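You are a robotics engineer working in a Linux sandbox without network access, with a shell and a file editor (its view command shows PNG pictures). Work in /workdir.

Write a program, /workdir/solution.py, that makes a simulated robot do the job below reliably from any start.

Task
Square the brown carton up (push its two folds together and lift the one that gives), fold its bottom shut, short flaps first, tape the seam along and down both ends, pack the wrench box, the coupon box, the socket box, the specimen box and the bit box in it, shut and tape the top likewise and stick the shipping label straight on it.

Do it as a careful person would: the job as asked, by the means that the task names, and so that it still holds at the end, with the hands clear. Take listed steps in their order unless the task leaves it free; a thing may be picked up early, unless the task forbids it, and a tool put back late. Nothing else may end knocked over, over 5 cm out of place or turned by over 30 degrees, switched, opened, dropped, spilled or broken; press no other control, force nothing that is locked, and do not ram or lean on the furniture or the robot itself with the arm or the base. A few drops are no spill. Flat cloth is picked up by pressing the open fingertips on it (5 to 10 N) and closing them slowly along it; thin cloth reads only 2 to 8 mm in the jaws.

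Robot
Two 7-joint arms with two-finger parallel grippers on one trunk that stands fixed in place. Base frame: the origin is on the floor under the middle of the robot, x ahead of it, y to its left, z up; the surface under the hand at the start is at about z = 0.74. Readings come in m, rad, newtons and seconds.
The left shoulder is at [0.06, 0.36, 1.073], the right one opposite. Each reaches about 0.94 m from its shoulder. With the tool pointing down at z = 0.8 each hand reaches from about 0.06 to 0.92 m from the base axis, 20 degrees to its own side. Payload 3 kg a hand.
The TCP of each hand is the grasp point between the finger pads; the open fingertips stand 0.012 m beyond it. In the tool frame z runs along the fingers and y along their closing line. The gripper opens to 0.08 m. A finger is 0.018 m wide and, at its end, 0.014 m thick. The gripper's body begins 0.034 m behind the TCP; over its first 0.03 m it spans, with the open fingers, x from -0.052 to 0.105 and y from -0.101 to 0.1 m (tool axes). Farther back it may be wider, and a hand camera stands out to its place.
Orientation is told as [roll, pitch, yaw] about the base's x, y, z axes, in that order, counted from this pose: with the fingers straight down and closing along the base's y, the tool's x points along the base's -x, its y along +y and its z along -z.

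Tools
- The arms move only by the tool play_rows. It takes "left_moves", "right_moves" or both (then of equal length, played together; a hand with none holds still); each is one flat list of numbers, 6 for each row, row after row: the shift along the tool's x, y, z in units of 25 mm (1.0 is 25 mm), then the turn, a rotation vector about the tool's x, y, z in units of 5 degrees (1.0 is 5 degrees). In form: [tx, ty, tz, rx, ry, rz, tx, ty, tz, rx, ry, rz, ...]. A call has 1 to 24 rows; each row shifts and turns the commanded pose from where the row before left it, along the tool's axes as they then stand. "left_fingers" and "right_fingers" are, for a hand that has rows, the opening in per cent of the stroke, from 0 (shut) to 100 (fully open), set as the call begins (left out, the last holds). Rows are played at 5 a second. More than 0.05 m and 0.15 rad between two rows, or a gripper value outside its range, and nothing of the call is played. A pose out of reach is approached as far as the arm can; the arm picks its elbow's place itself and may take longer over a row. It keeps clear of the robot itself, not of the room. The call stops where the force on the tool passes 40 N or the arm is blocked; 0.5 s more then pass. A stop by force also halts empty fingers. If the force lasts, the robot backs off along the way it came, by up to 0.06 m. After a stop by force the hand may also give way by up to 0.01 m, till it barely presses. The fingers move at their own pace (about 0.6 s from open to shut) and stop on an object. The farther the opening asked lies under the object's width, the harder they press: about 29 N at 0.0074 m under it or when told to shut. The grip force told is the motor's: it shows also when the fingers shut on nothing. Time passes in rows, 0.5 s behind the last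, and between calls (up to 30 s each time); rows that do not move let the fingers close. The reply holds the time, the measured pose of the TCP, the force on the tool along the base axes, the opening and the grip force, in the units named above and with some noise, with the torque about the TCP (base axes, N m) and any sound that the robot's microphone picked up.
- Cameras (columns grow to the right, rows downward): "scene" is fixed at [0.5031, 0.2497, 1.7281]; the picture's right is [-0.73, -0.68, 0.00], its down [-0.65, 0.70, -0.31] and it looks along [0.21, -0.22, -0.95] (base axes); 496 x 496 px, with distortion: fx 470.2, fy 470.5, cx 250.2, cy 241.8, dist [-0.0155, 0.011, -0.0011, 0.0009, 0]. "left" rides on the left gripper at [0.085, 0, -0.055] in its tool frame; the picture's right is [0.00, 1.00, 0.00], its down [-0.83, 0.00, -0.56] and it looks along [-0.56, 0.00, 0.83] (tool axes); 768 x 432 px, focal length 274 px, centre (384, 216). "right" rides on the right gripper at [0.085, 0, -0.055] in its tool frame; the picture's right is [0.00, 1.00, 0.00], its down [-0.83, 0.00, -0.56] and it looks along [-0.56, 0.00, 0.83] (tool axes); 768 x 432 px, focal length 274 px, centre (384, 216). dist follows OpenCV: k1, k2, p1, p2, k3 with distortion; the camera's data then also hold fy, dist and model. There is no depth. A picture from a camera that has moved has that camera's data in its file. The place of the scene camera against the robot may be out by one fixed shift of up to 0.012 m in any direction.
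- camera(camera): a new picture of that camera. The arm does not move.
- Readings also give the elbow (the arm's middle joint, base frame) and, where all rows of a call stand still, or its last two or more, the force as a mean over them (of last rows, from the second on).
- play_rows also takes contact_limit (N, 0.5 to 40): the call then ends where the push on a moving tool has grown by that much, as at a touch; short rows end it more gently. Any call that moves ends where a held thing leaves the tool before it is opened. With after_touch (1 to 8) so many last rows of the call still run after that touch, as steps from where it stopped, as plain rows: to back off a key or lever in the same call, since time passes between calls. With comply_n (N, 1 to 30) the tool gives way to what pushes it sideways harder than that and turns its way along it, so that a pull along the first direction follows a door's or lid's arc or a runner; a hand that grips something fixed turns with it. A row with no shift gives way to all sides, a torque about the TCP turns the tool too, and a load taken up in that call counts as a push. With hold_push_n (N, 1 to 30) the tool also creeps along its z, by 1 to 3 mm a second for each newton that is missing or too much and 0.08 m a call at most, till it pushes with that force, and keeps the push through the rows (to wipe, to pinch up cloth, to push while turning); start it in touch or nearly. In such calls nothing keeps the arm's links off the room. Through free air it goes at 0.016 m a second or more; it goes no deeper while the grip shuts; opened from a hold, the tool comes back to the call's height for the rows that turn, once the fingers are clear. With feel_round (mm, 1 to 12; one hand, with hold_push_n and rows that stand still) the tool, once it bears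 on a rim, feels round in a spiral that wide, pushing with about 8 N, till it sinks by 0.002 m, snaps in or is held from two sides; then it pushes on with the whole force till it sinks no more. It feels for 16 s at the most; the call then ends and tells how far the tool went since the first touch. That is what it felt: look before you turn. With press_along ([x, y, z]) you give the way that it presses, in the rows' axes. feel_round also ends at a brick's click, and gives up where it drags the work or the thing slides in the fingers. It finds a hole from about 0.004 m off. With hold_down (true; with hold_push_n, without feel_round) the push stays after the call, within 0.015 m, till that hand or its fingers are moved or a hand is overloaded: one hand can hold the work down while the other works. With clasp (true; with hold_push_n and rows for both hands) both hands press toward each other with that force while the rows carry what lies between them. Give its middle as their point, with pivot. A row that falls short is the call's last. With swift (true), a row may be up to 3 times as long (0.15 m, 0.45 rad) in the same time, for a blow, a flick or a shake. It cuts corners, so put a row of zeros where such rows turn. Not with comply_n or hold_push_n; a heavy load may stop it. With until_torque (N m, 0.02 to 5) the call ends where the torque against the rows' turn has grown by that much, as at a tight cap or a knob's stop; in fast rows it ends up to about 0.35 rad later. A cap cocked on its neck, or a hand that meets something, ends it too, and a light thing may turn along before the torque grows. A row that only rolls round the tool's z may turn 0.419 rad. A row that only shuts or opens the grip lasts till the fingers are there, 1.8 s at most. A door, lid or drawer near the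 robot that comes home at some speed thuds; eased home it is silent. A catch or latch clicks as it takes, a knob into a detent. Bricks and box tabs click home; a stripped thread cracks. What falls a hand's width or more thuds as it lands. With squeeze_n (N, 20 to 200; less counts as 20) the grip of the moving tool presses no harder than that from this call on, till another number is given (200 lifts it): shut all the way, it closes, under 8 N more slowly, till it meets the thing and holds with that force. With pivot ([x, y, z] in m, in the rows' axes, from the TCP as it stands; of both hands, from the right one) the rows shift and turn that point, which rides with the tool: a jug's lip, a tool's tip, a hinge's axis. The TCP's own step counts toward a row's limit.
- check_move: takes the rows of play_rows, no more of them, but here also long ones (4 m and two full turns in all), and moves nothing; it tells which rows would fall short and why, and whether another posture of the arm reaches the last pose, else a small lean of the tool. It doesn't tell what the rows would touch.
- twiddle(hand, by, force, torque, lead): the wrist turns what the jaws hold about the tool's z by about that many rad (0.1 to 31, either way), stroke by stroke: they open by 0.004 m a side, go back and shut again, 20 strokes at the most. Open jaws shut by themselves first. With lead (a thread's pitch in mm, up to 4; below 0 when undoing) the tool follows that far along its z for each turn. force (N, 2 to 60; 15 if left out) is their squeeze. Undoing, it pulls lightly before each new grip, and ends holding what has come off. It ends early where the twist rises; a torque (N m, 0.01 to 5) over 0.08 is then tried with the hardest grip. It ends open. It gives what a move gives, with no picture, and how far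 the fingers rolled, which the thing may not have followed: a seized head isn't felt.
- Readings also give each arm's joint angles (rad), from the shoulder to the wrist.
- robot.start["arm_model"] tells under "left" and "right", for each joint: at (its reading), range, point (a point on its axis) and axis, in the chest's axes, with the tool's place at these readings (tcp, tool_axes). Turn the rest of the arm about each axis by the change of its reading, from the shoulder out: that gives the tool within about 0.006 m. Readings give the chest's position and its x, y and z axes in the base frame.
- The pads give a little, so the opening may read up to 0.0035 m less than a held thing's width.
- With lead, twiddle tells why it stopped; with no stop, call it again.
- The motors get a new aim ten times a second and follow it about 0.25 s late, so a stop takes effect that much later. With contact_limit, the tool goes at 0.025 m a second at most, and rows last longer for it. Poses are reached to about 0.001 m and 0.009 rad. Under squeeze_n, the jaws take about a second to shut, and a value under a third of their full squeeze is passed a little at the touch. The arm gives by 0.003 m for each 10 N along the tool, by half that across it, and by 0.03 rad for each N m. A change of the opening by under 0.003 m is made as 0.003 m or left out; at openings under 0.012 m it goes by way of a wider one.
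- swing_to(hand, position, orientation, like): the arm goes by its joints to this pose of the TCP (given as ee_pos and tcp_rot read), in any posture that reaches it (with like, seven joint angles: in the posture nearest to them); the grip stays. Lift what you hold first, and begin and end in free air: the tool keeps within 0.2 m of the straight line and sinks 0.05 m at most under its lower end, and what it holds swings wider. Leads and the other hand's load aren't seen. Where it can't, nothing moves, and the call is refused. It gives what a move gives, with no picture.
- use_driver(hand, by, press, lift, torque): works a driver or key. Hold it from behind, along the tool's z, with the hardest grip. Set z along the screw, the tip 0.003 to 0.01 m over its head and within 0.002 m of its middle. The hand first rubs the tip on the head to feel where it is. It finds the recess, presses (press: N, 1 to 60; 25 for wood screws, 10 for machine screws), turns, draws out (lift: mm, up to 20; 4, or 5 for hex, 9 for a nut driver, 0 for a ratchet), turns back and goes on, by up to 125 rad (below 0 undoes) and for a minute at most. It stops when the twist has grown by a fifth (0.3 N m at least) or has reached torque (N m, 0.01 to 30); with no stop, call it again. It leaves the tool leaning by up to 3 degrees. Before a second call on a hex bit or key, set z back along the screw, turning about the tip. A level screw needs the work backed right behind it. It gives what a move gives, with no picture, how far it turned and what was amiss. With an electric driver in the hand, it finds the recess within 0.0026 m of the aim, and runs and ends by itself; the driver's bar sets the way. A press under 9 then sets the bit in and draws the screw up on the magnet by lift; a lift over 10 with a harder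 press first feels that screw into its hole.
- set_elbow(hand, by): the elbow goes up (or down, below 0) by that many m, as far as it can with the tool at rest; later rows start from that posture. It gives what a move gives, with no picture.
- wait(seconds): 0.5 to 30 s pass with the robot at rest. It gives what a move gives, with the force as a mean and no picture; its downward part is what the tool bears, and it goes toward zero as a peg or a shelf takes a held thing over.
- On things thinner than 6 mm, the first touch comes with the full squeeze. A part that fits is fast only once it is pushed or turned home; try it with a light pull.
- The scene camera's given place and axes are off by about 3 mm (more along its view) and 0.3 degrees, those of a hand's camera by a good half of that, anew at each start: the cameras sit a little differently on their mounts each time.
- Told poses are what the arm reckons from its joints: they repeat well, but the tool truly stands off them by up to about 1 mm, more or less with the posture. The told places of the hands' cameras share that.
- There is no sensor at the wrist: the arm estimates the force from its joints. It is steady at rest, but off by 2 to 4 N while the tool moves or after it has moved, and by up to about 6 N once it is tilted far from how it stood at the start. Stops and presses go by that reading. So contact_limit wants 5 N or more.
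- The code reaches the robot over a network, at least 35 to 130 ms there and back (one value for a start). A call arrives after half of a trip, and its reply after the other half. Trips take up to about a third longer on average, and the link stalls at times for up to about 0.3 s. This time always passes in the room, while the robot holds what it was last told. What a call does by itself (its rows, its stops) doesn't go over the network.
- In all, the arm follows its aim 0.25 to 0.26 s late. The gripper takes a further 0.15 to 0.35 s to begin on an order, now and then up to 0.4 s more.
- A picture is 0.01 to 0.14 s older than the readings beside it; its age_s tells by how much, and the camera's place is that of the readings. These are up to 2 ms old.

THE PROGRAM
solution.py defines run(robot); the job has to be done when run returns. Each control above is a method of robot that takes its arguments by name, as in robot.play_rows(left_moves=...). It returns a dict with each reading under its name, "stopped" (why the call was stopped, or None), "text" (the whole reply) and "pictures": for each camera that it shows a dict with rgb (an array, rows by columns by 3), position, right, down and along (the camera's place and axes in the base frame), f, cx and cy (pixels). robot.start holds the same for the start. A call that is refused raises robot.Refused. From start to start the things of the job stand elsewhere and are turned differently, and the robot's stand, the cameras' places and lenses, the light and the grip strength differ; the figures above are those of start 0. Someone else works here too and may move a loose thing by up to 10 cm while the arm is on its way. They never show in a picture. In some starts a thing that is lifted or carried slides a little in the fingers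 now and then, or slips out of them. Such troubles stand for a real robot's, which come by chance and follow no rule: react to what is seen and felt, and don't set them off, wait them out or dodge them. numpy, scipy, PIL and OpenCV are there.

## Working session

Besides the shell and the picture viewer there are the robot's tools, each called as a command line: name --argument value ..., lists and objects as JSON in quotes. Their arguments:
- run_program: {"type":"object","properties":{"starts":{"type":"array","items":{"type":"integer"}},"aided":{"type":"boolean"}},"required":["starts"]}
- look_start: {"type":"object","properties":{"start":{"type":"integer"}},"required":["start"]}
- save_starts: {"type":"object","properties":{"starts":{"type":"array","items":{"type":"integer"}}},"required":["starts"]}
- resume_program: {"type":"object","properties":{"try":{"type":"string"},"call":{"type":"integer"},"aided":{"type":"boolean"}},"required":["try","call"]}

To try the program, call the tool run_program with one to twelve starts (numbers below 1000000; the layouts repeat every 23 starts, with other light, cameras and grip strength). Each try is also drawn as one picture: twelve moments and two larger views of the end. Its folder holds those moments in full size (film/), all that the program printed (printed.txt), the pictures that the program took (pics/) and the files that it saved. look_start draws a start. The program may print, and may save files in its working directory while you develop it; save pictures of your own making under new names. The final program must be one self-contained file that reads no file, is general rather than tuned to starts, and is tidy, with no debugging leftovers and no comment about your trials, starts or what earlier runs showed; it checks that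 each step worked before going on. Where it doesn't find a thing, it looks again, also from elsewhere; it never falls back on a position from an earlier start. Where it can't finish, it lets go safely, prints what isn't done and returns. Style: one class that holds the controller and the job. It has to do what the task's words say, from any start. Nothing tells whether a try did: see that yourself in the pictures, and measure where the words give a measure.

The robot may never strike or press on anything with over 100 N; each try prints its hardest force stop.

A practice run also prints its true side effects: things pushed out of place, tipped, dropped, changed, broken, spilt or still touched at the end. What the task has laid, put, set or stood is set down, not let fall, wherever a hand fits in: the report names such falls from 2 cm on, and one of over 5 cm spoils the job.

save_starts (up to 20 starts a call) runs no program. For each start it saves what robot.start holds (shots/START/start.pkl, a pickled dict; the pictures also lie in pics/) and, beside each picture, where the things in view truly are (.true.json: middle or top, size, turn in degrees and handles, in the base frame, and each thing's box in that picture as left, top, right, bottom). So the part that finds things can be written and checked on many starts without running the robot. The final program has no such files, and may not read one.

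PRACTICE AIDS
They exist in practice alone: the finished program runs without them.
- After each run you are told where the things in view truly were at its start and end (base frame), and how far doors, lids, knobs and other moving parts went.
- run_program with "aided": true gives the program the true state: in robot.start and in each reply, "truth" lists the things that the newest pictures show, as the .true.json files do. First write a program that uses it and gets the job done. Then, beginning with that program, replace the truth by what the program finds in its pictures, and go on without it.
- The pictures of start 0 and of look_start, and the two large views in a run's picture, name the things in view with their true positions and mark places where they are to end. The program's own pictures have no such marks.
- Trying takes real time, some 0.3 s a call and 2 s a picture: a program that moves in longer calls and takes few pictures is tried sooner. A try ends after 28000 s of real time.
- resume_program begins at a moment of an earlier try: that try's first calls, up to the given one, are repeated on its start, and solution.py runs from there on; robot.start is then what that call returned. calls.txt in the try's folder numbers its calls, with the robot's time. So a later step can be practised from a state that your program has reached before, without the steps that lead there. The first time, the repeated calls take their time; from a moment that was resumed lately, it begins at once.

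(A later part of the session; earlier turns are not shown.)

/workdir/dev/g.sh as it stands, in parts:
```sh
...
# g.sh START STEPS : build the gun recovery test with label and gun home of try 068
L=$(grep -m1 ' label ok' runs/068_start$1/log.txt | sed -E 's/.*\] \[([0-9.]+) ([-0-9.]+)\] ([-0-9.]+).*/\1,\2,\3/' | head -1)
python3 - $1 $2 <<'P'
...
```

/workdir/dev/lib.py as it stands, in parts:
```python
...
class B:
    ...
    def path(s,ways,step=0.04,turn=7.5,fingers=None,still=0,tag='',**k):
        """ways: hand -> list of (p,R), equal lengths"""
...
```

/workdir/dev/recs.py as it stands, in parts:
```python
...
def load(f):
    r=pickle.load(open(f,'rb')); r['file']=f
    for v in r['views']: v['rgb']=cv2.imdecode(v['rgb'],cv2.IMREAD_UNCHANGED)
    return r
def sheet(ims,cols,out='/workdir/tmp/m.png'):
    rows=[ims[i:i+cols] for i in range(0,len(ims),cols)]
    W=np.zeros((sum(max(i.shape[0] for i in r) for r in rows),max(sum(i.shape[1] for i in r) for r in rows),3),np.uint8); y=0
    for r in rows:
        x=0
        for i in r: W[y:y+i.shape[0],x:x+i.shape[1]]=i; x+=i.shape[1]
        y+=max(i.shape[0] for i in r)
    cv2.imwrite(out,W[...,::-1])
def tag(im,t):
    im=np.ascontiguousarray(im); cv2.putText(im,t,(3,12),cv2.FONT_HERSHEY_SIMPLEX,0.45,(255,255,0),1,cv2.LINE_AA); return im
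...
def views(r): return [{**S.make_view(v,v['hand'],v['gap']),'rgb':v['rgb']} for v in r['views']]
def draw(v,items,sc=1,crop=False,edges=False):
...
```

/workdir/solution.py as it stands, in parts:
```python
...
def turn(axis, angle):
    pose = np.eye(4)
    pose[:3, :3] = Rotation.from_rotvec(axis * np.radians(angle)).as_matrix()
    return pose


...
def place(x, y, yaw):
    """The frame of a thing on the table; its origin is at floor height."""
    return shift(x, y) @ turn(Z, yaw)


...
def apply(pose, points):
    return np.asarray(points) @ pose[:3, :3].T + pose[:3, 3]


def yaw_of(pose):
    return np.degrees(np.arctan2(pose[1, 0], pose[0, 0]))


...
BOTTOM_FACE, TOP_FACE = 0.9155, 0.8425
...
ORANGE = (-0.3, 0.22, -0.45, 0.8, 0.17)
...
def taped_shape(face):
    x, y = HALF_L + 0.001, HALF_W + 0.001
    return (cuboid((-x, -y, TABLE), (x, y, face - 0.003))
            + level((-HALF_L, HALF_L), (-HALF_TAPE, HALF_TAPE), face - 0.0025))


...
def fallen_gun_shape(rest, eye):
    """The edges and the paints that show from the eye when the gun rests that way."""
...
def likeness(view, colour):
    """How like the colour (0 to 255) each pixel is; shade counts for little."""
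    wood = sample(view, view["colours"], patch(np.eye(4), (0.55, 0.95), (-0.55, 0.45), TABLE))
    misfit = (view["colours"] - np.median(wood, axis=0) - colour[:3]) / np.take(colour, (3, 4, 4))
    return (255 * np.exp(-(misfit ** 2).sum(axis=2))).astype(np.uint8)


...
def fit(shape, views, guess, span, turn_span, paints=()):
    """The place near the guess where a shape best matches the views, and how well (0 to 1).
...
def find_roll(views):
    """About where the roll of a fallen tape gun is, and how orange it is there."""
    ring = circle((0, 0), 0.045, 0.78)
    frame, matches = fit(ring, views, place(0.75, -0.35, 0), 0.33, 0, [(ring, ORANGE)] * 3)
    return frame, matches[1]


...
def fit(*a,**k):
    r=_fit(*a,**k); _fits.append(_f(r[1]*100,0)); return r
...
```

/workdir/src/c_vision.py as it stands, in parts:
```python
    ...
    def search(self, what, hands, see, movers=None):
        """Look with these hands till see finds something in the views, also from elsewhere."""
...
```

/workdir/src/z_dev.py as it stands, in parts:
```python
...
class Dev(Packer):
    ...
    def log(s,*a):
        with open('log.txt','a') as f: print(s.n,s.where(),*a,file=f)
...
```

View /workdir/tmp/m.png

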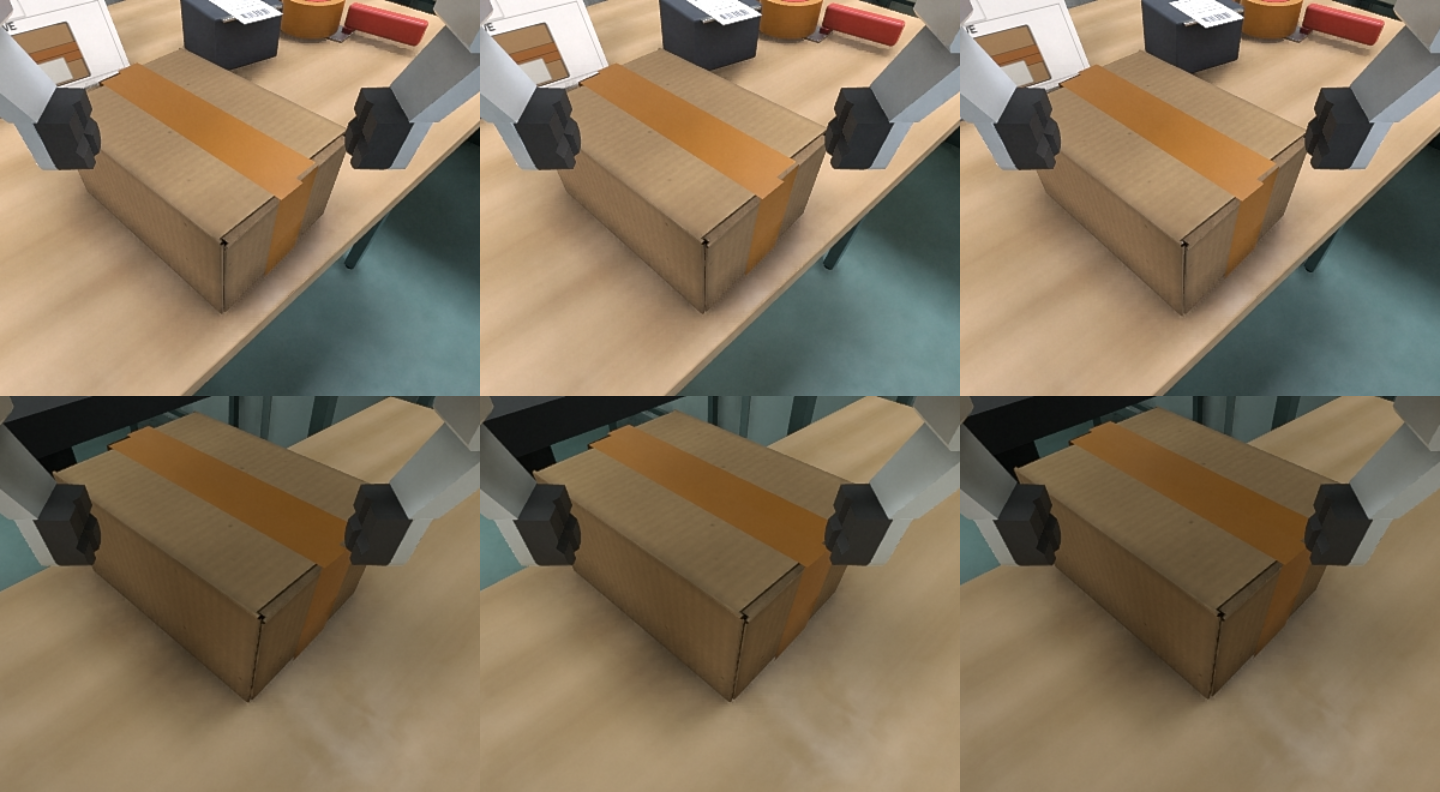

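```bash
cd /workdir; for s in 139 140 141 142 144 145 146 147 148 149 150; do echo -n "$s: "; grep -E "(tape_seam|is_taped).*carton" runs/112_start$s/log.txt | sed -E 's/^[0-9]+ (.)[a-z_]+:[0-9]+ carton ok/\1/' | tr '\n' '|' | cut -c1-330; echo; done; for s in 139 140 142 147 149; do echo $s; grep -E "(start_strip:12(56|60)|finish_strip:127[0-8])" runs/112_start$s/log.txt | tail -14 | sed -E 's/q\[.*\]//; s/^[0-9]+ [a-z_]+:12//; s/ [0-9]+s r//; s/heard.*//; s/g[0-9.]+\/[0-9]+//' | tr '\n' ' '; echo; done
```

```text
139: t [18] [0.677 -0.066] -0.7 moved [0 3] |i [19] [0.678 -0.066] 0.7 moved [2 0] |t [21] [0.674 -0.064] 0.2 moved [8 2] |i [21] [0.669 -0.067] 0.2 moved [-2 1] |

140: t [24] [0.672 -0.063] -0.7 moved [-2 -2] |i [29] [0.675 -0.060] -0.4 moved [1 3] |t [23] [0.673 -0.057] 4.0 moved [2 3] |i [25] [0.671 -0.053] 4.0 moved [-1 4] |

141: t [21] [0.672 -0.067] 0.7 moved [-5 -1] |i [27] [0.676 -0.066] -0.7 moved [-3 -4] |t [24] [0.672 -0.068] 4.6 moved [3 2] |i [28] [0.668 -0.067] 4.6 moved [-2 -2] |

142: t [21] [0.676 -0.059] -1.8 moved [4 2] |t [21] [0.677 -0.059] -1.8 moved [1 -1] |t [22] [0.677 -0.059] -2.2 moved [0 0] |i [26] [0.678 -0.059] 1.3 moved [0 -1] |t [21] [0.674 -0.057] 3.3 moved [6 4] |i [27] [0.667 -0.055] 2.2 moved [3 1] |

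144: t [25] [0.674 -0.069] -0.9 moved [-1 -1] |i [26] [0.675 -0.068] -1.1 moved [-1 0] |t [24] [0.676 -0.073] 3.5 moved [2 -3] |i [25] [0.676 -0.071] 3.1 moved [2 2] |

145: t [24] [0.675 -0.065] -0.4 moved [0 -3] |i [27] [0.679 -0.061] 2.4 moved [3 4] |t [22] [0.676 -0.065] 2.2 moved [5 1] |i [23] [0.669 -0.060] 2.0 moved [-7 4] |t [22] [0.681 -0.062] 1.5 moved [12 -3] |i [22] [0.669 -0.060] 1.5 moved [-7 4] |t [22] [0.682 -0.063] 1.8 moved [13 -3] |i [22] [0.670 -0.060] 1.5 moved [-7 4] |t [22] [0

146: t [26] [0.675 -0.069] 0.0 moved [1 -2] |i [26] [0.689 -0.062] 5.1 moved [11 6] |t [25] [0.673 -0.070] 3.3 moved [3 -1] |i [26] [0.672 -0.069] 4.0 moved [2 2] |

147: t [27] [0.677 -0.066] -2.0 moved [1 -1] |i [30] [0.677 -0.062] 0.4 moved [3 5] |t [24] [0.679 -0.065] 1.3 moved [5 -3] |i [26] [0.680 -0.062] 1.3 moved [2 3] |

148: t [25] [0.672 -0.061] -1.1 moved [-3 -2] |i [28] [0.674 -0.059] 0.9 moved [4 3] |t [24] [0.672 -0.060] 0.4 moved [3 2] |i [24] [0.716 -0.045] 5.7 moved [41 14] |

149: t [25] [0.674 -0.065] -0.7 moved [-2 -5] |t [24] [0.674 -0.064] -1.1 moved [2 -2] |i [24] [0.676 -0.059] -0.2 moved [4 2] |t [25] [0.676 -0.065] 2.0 moved [3 0] |i [20] [0.675 -0.057] 2.9 moved [-1 9] |

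150: t [23] [0.671 -0.063] 1.1 moved [-3 -3] |i [25] [0.675 -0.062] -0.2 moved [0 -3] |t [24] [0.672 -0.061] 5.1 moved [2 3] |i [26] [0.670 -0.059] 4.0 moved [1 3] |

139
78 e[0.2 -0.8 0.8] F[6 -6 -4]    56 e[0.4 -0.0 0.4] F[3 -6 -3]   56 e[-0.1 -0.2 1.2] F[2 -6 1]   56 e[-0.0 0.5 3.3] F[3 -6 6]   60 e[0.2 0.3 3.2] F[5 -4 5]    70 673s l e[-0.1 0.6 3.0] F[-4 3 8]   71 e[0.7 0.3 3.9] F[6 -6 8]    71 e[0.6 0.3 1.9] F[4 -5 5]    72 e[0.1 0.5 0.2] F[3 -6 -3]   72 e[-0.0 -0.0 1.0] F[6 -4 -2]   74 e[0.1 0.2 0.9] F[4 -3 -1]   74 e[-1.8 0.7 0.2] F[-3 -5 -3]    76 e[-2.4 0.8 0.1] F[-4 -4 -2]    78 e[0.8 -0.0 0.6] F[3 -6 -1]    
140
76 e[-2.2 0.1 0.2] F[-8 2 -1]    78 e[-0.3 -0.4 1.5] F[-2 -1 -2]    56 e[0.7 0.3 -0.8] F[-4 1 -1]   56 e[0.6 0.7 1.8] F[1 2 6]   60 e[0.5 0.0 2.1] F[1 1 6]    70 652s l e[-0.8 0.4 3.3] F[-1 1 5]   71 e[0.5 0.4 3.0] F[0 3 7]    71 e[-0.0 0.0 1.4] F[-1 2 4]    72 e[-0.2 0.4 0.2] F[-4 1 0]   72 e[-0.4 -0.1 -0.3] F[-1 3 -1]    74 e[-0.7 0.0 -0.4] F[-1 3 -0]   74 e[-2.7 0.3 -1.3] F[-10 1 -1]   76 e[-3.7 0.2 -0.4] F[-12 3 -2]    78 e[-0.1 -0.3 0.4] F[-3 0 -2]    
142
56 e[-0.2 -0.0 -2.5] F[-2 -3 -1]   56 e[-0.4 0.3 -0.5] F[-3 -3 6]   60 e[0.4 0.3 -0.9] F[-2 -4 6]    70 979s l e[1.0 0.2 2.8] F[-2 -1 4]   71 e[0.2 0.7 0.1] F[-2 -3 12]    71 e[-1.8 -0.1 -3.6] F[-4 -3 2]    72 e[0.1 -0.7 -3.8] F[-3 -4 -1]   72 e[-0.0 -0.1 -3.9] F[-3 -3 -1]   74 e[0.2 -0.8 -3.8] F[-3 -2 -0]   74 e[-0.2 -0.3 -3.7] F[-3 -3 -0]   74 e[-0.0 -0.2 -3.8] F[-4 -3 -1]   74 e[-1.8 -0.5 -3.9] F[-7 -4 -2]    76 e[-2.7 -0.2 -3.9] F[-9 -4 -0]    78 e[-0.1 -0.3 -3.7] F[-4 -3 -2]    
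147
76 e[-3.3 0.4 0.4] F[-2 1 -3]    78 e[-0.5 -0.1 0.7] F[4 -1 -5]    56 e[0.4 1.2 0.0] F[4 -1 -3]   56 e[-0.3 0.6 2.1] F[6 0 4]   60 e[0.0 0.3 2.8] F[4 -0 4]    70 595s l e[-0.2 0.4 3.3] F[-1 1 6]   71 e[0.2 0.2 3.6] F[4 -0 7]    71 e[-0.7 -0.1 1.6] F[4 -0 4]    72 e[-1.5 -0.4 0.2] F[2 -2 -2]    72 e[-0.9 -0.7 -0.5] F[3 -1 -6]   74 e[-1.3 -0.4 -0.1] F[2 0 -5]   74 e[-3.3 0.0 -0.8] F[-4 -0 -6]   76 e[-3.9 0.1 -1.1] F[-4 -0 -2]    78 e[-0.5 -1.0 -0.3] F[2 -2 -4]    
149
76 e[-3.3 0.5 0.4] F[-8 -2 -4]    78 e[-0.3 -0.0 0.6] F[-1 -2 -5]    56 e[0.6 0.9 -0.1] F[1 -2 -1]   56 e[1.1 0.2 3.3] F[1 -2 3]   60 e[1.1 0.9 2.9] F[0 -2 4]    70 693s l e[-0.1 0.9 2.7] F[-3 -4 4]   71 e[0.4 1.2 3.9] F[-0 -2 6]    71 e[0.9 0.0 2.1] F[0 -2 3]    72 e[-0.4 0.2 0.2] F[-4 -2 -4]    72 e[-0.3 0.7 0.1] F[-2 -2 -5]   74 e[-0.2 0.8 0.7] F[-4 -2 -4]   74 e[-2.6 0.6 -0.4] F[-9 -1 -4]   76 e[-2.2 0.9 0.1] F[-9 -2 -2]    78 e[0.2 0.3 0.2] F[-1 -3 -4]    
```

```bash
cd /workdir; python3 - <<'E'
import sys,glob; sys.path.insert(0,'dev')
from recs import *
from solution import *
fs=sorted(glob.glob('runs/112_start145/look*is_taped*.pkl'))
rs=[load(f) for f in fs[4:8]]; C=rs[3]['carton']; print(C[:2,3],yaw_of(C))
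ims=[]
for r in rs:
    v=views(r)[0]
    ims.append(draw(v,[(taped_shape(TOP_FACE),C,(0,255,0))],sc=2,crop=True))
sheet(ims,2)
E
```

```text
[ 0.669 -0.06 ] 1.9761142466723554
```

View /workdir/tmp/m.png

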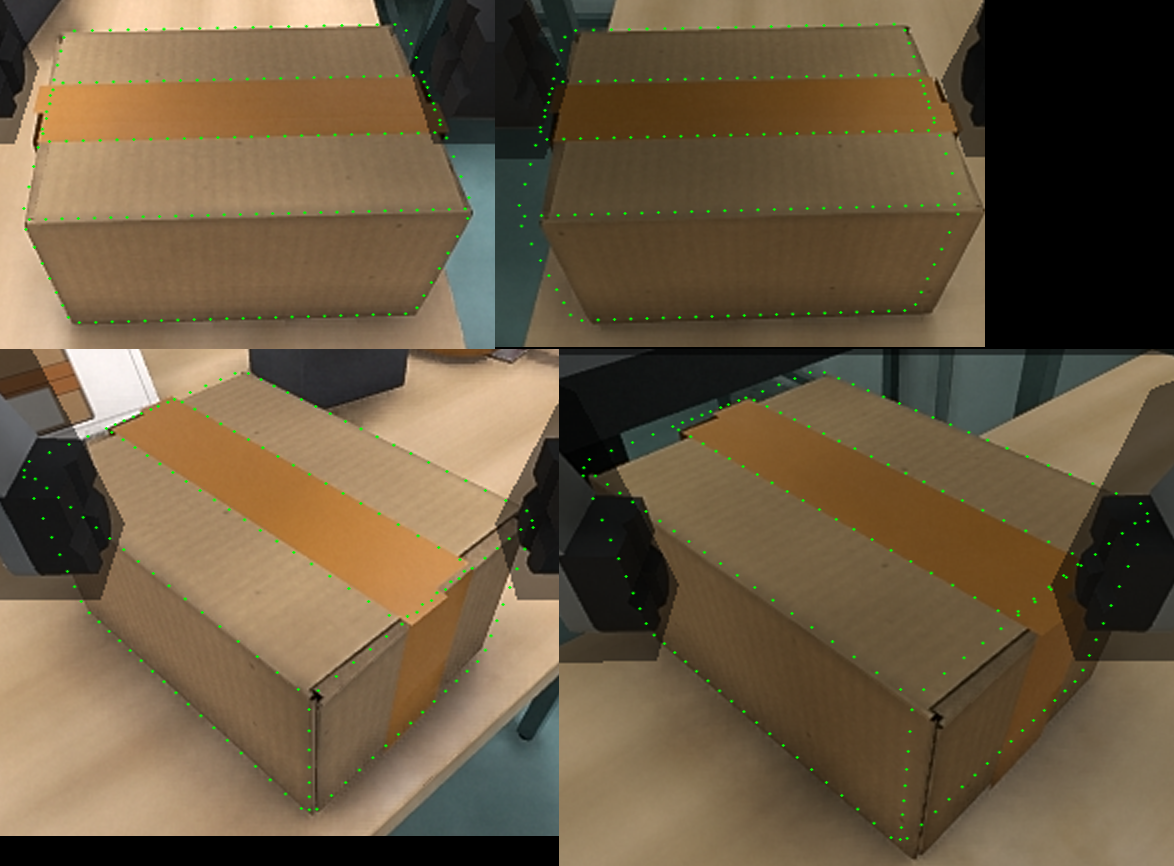

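```bash
cd /workdir; python3 - <<'E'
import glob,re
for d in sorted(glob.glob('runs/112_*')+glob.glob('runs/102_*')):
    L=[l for l in open(d+'/log.txt')]
    out=[]
    idx=[i for i,l in enumerate(L) if 'finish_strip' in l]
    # group
    groups=[]
    for i in idx:
        if not groups or i-groups[-1][-1]>2: groups.append([])
        groups[-1].append(i)
    for g in groups:
        ls=[L[i] for i in g if ' r e[' in L[i]]
        if len(ls)<6: continue
        F=lambda l:[int(float(x)) for x in re.search(r'F\[(.*?)\]',l).group(1).split()]
        G=lambda l:re.search(r' g([0-9.]+)/(\d+)',l).groups()
        out.append(f"top{F(ls[0])[2]} e{F(ls[2])[::2]} f{F(ls[3])[::2]} end{F(ls[-1])[::2]}")
    print(d[5:],' | '.join(out[:4]).replace(', ',','))
E
```

```text
102_start127 top6 e[-5,-6] f[-3,-6] end[-2,-7] | top2 e[-5,-7] f[-4,-5] end[-5,-9]
102_start128 top8 e[2,-2] f[1,-3] end[2,-4] | top10 e[-2,-3] f[-1,-2] end[1,-3]
102_start129 top10 e[-1,0] f[-3,0] end[-3,0]
102_start130 top7 e[0,-3] f[2,-2] end[-2,-2] | top9 e[0,-3] f[-1,-3] end[0,-3]
102_start131 top2 e[5,-8] f[4,-6] end[3,-10] | top4 e[5,-8] f[4,-6] end[4,-9]
102_start132 top5 e[1,-5] f[0,-4] end[-1,-5] | top6 e[1,-5] f[1,-5] end[0,-6]
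102_start133 top10 e[0,0] f[-2,1] end[0,-5] | top10 e[1,-2] f[1,0] end[-1,-3]
102_start134 top11 e[2,0] f[2,0] end[2,-2]
102_start135 top12 e[4,3] f[4,2] end[3,2] | top14 e[4,4] f[2,3] end[4,3]
102_start136 top8 e[2,-3] f[2,-3] end[2,-3] | top8 e[-3,-2] f[0,-2] end[1,-3]
102_start137 top7 e[3,-2] f[6,-4] end[5,-2] | top7 e[6,-2] f[6,-2] end[4,-2]
102_start138 top2 e[-2,-6] f[-3,-6] end[-3,-6] | top6 e[-2,-5] f[-3,-6] end[-3,-6] | top5 e[-3,-6] f[-3,-7] end[-2,-6] | top5 e[-3,-7] f[-4,-6] end[-4,-6]
112_start139 top5 e[5,-3] f[2,-2] end[6,-4] | top8 e[3,-3] f[6,-2] end[3,-1]
112_start140 top7 e[-3,-3] f[0,-1] end[-2,-2] | top7 e[-4,0] f[-1,-1] end[-3,-2]
112_start141 top10 e[1,0] f[1,1] end[0,-1] | top11 e[1,0] f[1,0] end[1,-1]
112_start142 top13 e[-5,-1] f[-2,0] end[-2,-1] | top12 e[-3,-1] f[-3,-1] end[-4,-2]
112_start143 
112_start144 top3 e[-4,-5] f[-4,-5] end[-4,-4] | top6 e[0,-6] f[-4,-5] end[-5,-5]
112_start145 top5 e[-1,-4] f[-2,-6] end[-2,-6] | top4 e[-3,-2] f[-5,-5] end[-4,-5] | top5 e[-2,-5] f[-1,-6] end[-2,-6] | top6 e[-1,-5] f[-2,-6] end[-2,-5]
112_start146 top5 e[-1,-4] f[-2,-3] end[-2,-5] | top7 e[0,-4] f[0,-4] end[-2,-6]
112_start147 top6 e[5,-4] f[4,-4] end[4,-5] | top7 e[2,-2] f[3,-6] end[2,-4]
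112_start148 top7 e[-1,-2] f[1,-1] end[0,-5] | top10 e[-7,10] f[-9,13] end[0,-4]
112_start149 top6 e[0,-5] f[-1,-4] end[-1,-5] | top6 e[-4,-4] f[-2,-5] end[-1,-4]
112_start150 top3 e[-1,-4] f[-1,-5] end[-2,-6] | top5 e[-2,-6] f[0,-6] end[0,-5]
```

```bash
cd /workdir; python3 - <<'E'
import sys,glob; sys.path.insert(0,'dev')
from recs import *
from solution import *
ims=[]
for n in (149,166,168,185):
    f=glob.glob(f'runs/112_start143/look_{n}_*')
    if f:
        r=load(f[0]); ims.append(tag(r['views'][0]['rgb'][::-1,::-1],str(n)))
sheet(ims,2)
E
ls runs/112_start143/ | tr '\n' ' '; sed -n '/^150 /,/^175 /p' runs/112_start143/log.txt | cut -c1-150
```

```text
calls.txt film film.png log.txt look_002_survey.pkl look_003_survey.pkl look_005_survey.pkl look_006_survey.pkl look_008_drag_flat.pkl look_009_drag_flat.pkl look_016_raise_walls.pkl look_017_raise_walls.pkl look_033_work_carton.pkl look_034_work_carton.pkl look_045_work_carton.pkl look_046_work_carton.pkl look_055_work_carton.pkl look_056_work_carton.pkl look_067_turn_lengthwise.pkl look_068_turn_lengthwise.pkl look_075_work_carton.pkl look_076_work_carton.pkl look_081_tape_seam.pkl look_082_tape_seam.pkl look_084_find_gun.pkl look_088_take_gun.pkl look_096_find_fallen_gun.pkl look_098_find_fallen_gun.pkl look_100_find_gun.pkl look_104_take_gun.pkl look_111_find_gun.pkl look_116_tape_seam.pkl look_117_tape_seam.pkl look_119_find_gun.pkl look_123_take_gun.pkl look_131_find_fallen_gun.pkl look_133_find_fallen_gun.pkl look_135_find_gun.pkl look_139_take_gun.pkl look_147_find_fallen_gun.pkl look_149_find_fallen_gun.pkl look_162_find_fallen_gun.pkl look_166_find_fallen_gun.pkl look_168_find_fallen_gun.pkl look_179_find_fallen_gun.pkl look_183_find_fallen_gun.pkl look_185_find_fallen_gun.pkl look_196_find_fallen_gun.pkl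 look_200_find_fallen_gun.pkl look_202_find_fallen_gun.pkl look_213_find_fallen_gun.pkl look_217_find_fallen_gun.pkl look_219_find_fallen_gun.pkl look_230_find_fallen_gun.pkl look_234_find_fallen_gun.pkl look_236_find_fallen_gun.pkl look_247_find_fallen_gun.pkl look_251_find_fallen_gun.pkl look_253_find_fallen_gun.pkl look_264_find_fallen_gun.pkl look_268_find_fallen_gun.pkl look_270_find_fallen_gun.pkl look_281_find_fallen_gun.pkl look_285_find_fallen_gun.pkl look_287_find_fallen_gun.pkl pics printed.txt solution.py 150 turn_toward:1076 404s r e[-0.7 0.1 0.0] F[-0 0 0] g80.0/0 q[-0.2 -0.0 0.1 2.0 -0.0 1.2 -0.4]
151 turn_toward:1078 406s r e[-0.6 0.8 -0.1] F[-0 0 0] g80.0/0 q[-0.3 0.7 0.0 1.4 -0.0 1.1 -0.5]
152 right_gun:1096 413s r e[-0.3 1.0 0.1] F[2 2 2] g80.0/0 q[-0.3 0.9 0.0 1.4 -0.0 0.9 -0.5]
153 right_gun:1097 415s r e[-0.3 0.9 0.6] F[2 2 4] g52.4/33 q[-0.3 0.9 0.0 1.4 -0.0 0.9 -0.5]
154 right_gun:1102 420s r e[0.1 0.5 -0.3] F[-1 -1 -4] g52.0/32 q[0.7 0.6 -0.8 2.2 -1.2 0.3 0.7]
155 right_gun:1104 422s r e[0.1 0.6 -0.3] F[-2 0 0] g80.0/0 q[0.7 0.6 -0.8 2.2 -1.2 0.3 0.7]
156 withdraw:550 423s r e[0.0 0.6 -0.3] F[-1 0 0] g80.0/0 q[0.7 0.6 -0.8 2.2 -1.2 0.3 0.7]
157 withdraw:551 424s r e[0.1 0.0 0.2] F[-1 -0 1] g80.0/0 q[0.8 0.5 -0.8 2.3 -1.2 0.4 0.7]
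158 withdraw:552 426s r e[-0.5 1.1 -0.8] F[-2 0 0] g80.0/0 q[0.9 0.0 -0.9 2.3 -1.1 0.7 0.4]
159 turn_toward:1076 428s r e[0.1 0.9 0.0] F[-0 0 0] g80.0/0 q[0.9 -0.1 -1.0 2.0 -0.1 1.2 -0.1]
160 turn_toward:1078 430s r e[-0.1 0.6 -0.3] F[0 2 1] g80.0/0 q[0.9 -0.2 -0.9 2.2 -0.2 1.1 0.1]
161 unwind:1697 unwind [0.9 -0.2 -0.9 2.2 -0.2 1.1 0.1] [-0.1 -0.1 0.0 2.2 0.0 1.1 -0.1] (np.float64(0.0004123105625618283), np.float64(0.128014718772
162 find_fallen_gun:1155 look right
163 turn_toward:1076 436s r e[0.1 0.2 -0.6] F[0 1 0] g80.0/0 q[-0.1 -0.0 -0.0 2.0 0.0 1.2 -0.9]
164 turn_toward:1078 438s r e[0.3 -0.3 0.3] F[1 2 0] g80.0/0 q[-0.3 0.2 -0.2 2.1 0.1 0.8 -1.3]
165 unwind:1697 unwind [-0.3 0.2 -0.2 2.1 0.1 0.8 -1.3] [-0.8 0.2 0.3 2.1 -0.1 0.8 -1.2] (np.float64(0.0006403124237432837), np.float64(0.114591559026
166 find_fallen_gun:1155 look right
167 find_fallen_gun:1159 443s r e[-1.0 -0.2 -0.1] F[1 2 1] g80.0/0 q[-0.7 0.2 0.4 1.9 -0.1 1.0 -1.2]
168 find_fallen_gun:1160 look right
169 turn_toward:1076 475s r e[0.8 0.2 0.3] F[0 0 1] g60.1/0 q[-0.6 -0.0 0.5 2.0 0.0 1.2 -1.0]
170 turn_toward:1078 477s r e[0.2 1.0 0.0] F[2 2 2] g60.1/0 q[-0.6 0.2 0.4 2.2 -0.1 0.8 -1.0]
171 grip_handle:1005 478s r e[-0.5 0.4 0.1] F[-0 0 1] g60.1/0 q[-0.6 0.5 0.3 2.2 -0.3 0.5 -0.9]
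172 grip_handle:1006 480s r e[0.1 0.0 41.3] F[0 2 5] g60.1/0 q[-0.6 0.5 0.3 2.2 -0.3 0.5 -0.9] stopped in row 2 (right hand): the force on the tool ch
173 withdraw:550 482s r e[-0.3 0.0 0.1] F[1 2 1] g75.0/0 q[-0.6 0.5 0.3 2.2 -0.3 0.5 -0.9]
174 withdraw:551 483s r e[-0.3 0.5 0.1] F[-1 0 1] g75.0/0 q[-0.6 0.4 0.3 2.2 -0.2 0.6 -0.9]
175 withdraw:552 485s r e[-0.5 1.6 -0.9] F[1 1 1] g75.0/0 q[-0.7 0.1 0.4 2.1 -0.1 0.9 -1.0]
```

View /workdir/tmp/m.png

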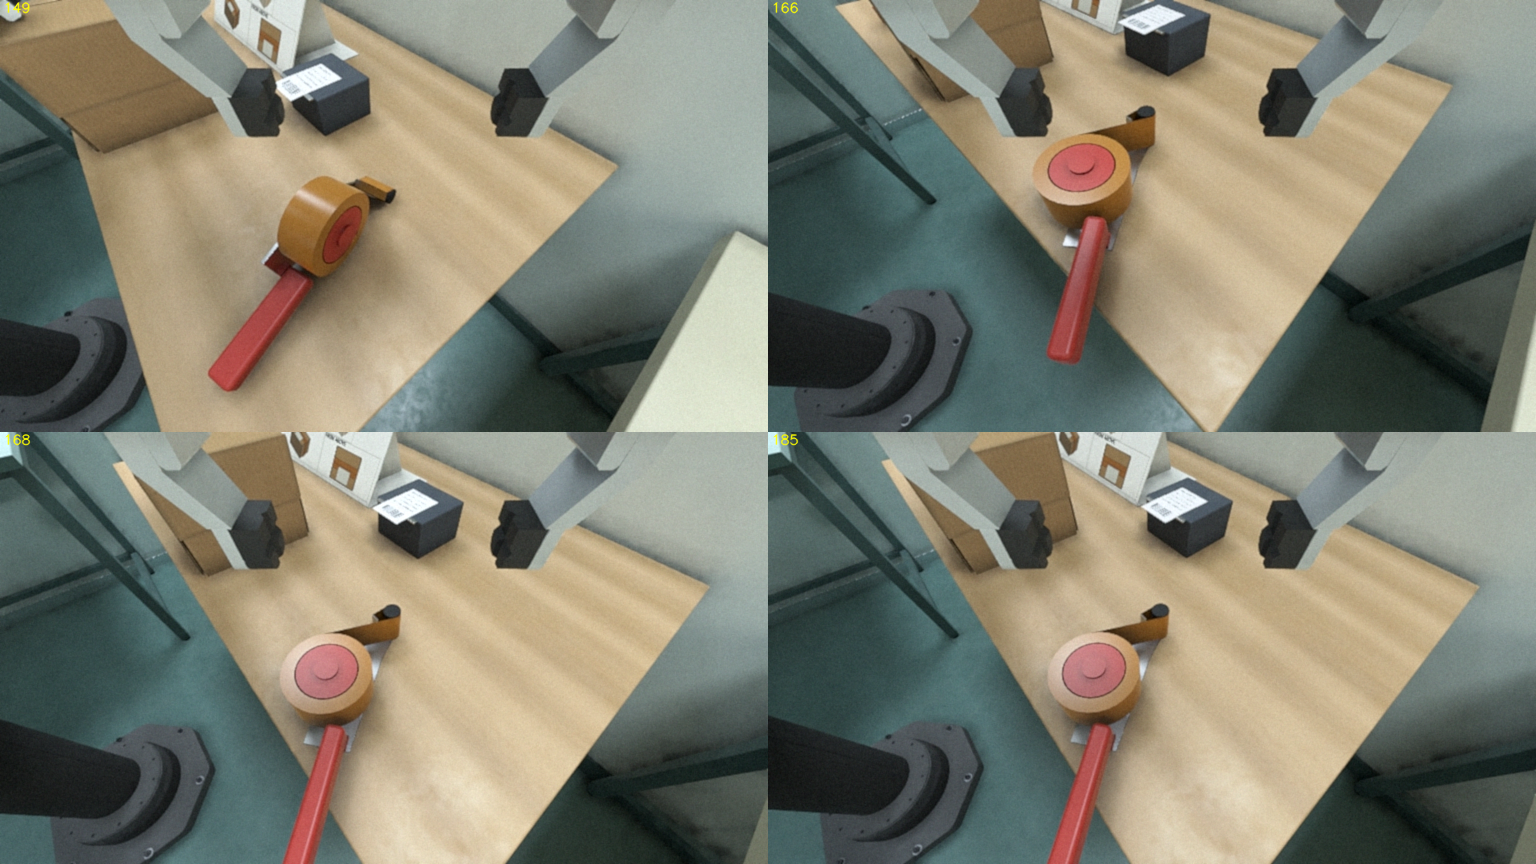

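```bash
cd /workdir; cat > tmp/g1.py <<'E'
import sys,glob,time; sys.path.insert(0,'dev')
from recs import *
from solution import *
def V(n): return views(load(glob.glob(f'runs/112_start143/look_{n}_*')[0]))[0]
vs=[V(166),V(168)]
for v in ([vs[0]],[vs[1]],vs):
    f,m=find_roll(v); print(f[:2,3],m)
t=time.time()
roll=place(0.62,-0.47,0)
for roll in (place(0.62,-0.47,0),find_roll(vs)[0]):
  fits=[]
  for rest,yaw in itertools.product(range(5),range(0,360,60)):
    guess=roll@turn(Z,yaw)
    e,p=fallen_gun_shape(rest,apply(np.linalg.inv(guess),vs[-1]['eye']))
    fits.append((*fit(e,vs,guess,0.04,30,p),rest))
  fits.sort(key=lambda f:-f[1]@(3,1,1))
  for f,m,r in fits[:4]: print(r,f[:2,3].round(3),round(yaw_of(f)),m.round(2),(m@(3,1,1)).round(2))
print(time.time()-t)
sheet([np.repeat(likeness(v,ORANGE)[::-1,::-1,None],3,2) for v in vs],2)
E
python3 tmp/g1.py
```

```text
[ 0.623 -0.472] 0.2330164388987918
[ 0.6205 -0.4775] 0.1429265921244531
[ 0.721 -0.422] 0.2280979731960124
0 [ 0.62 -0.47] 39 [0.27 0.7  0.2 ] 1.71
0 [ 0.62  -0.471] 32 [0.19 0.47 0.14] 1.18
1 [ 0.653 -0.508] 39 [0.11 0.75 0.03] 1.11
0 [ 0.62  -0.471] -106 [0.21 0.38 0.08] 1.1
1 [ 0.682 -0.465] 45 [0.05 0.55 0.08] 0.77
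3 [ 0.689 -0.464] 30 [0.07 0.41 0.04] 0.67
4 [ 0.686 -0.447] 39 [0.05 0.46 0.02] 0.64
0 [ 0.678 -0.462] 28 [0.06 0.35 0.09] 0.62
74.76543760299683
```

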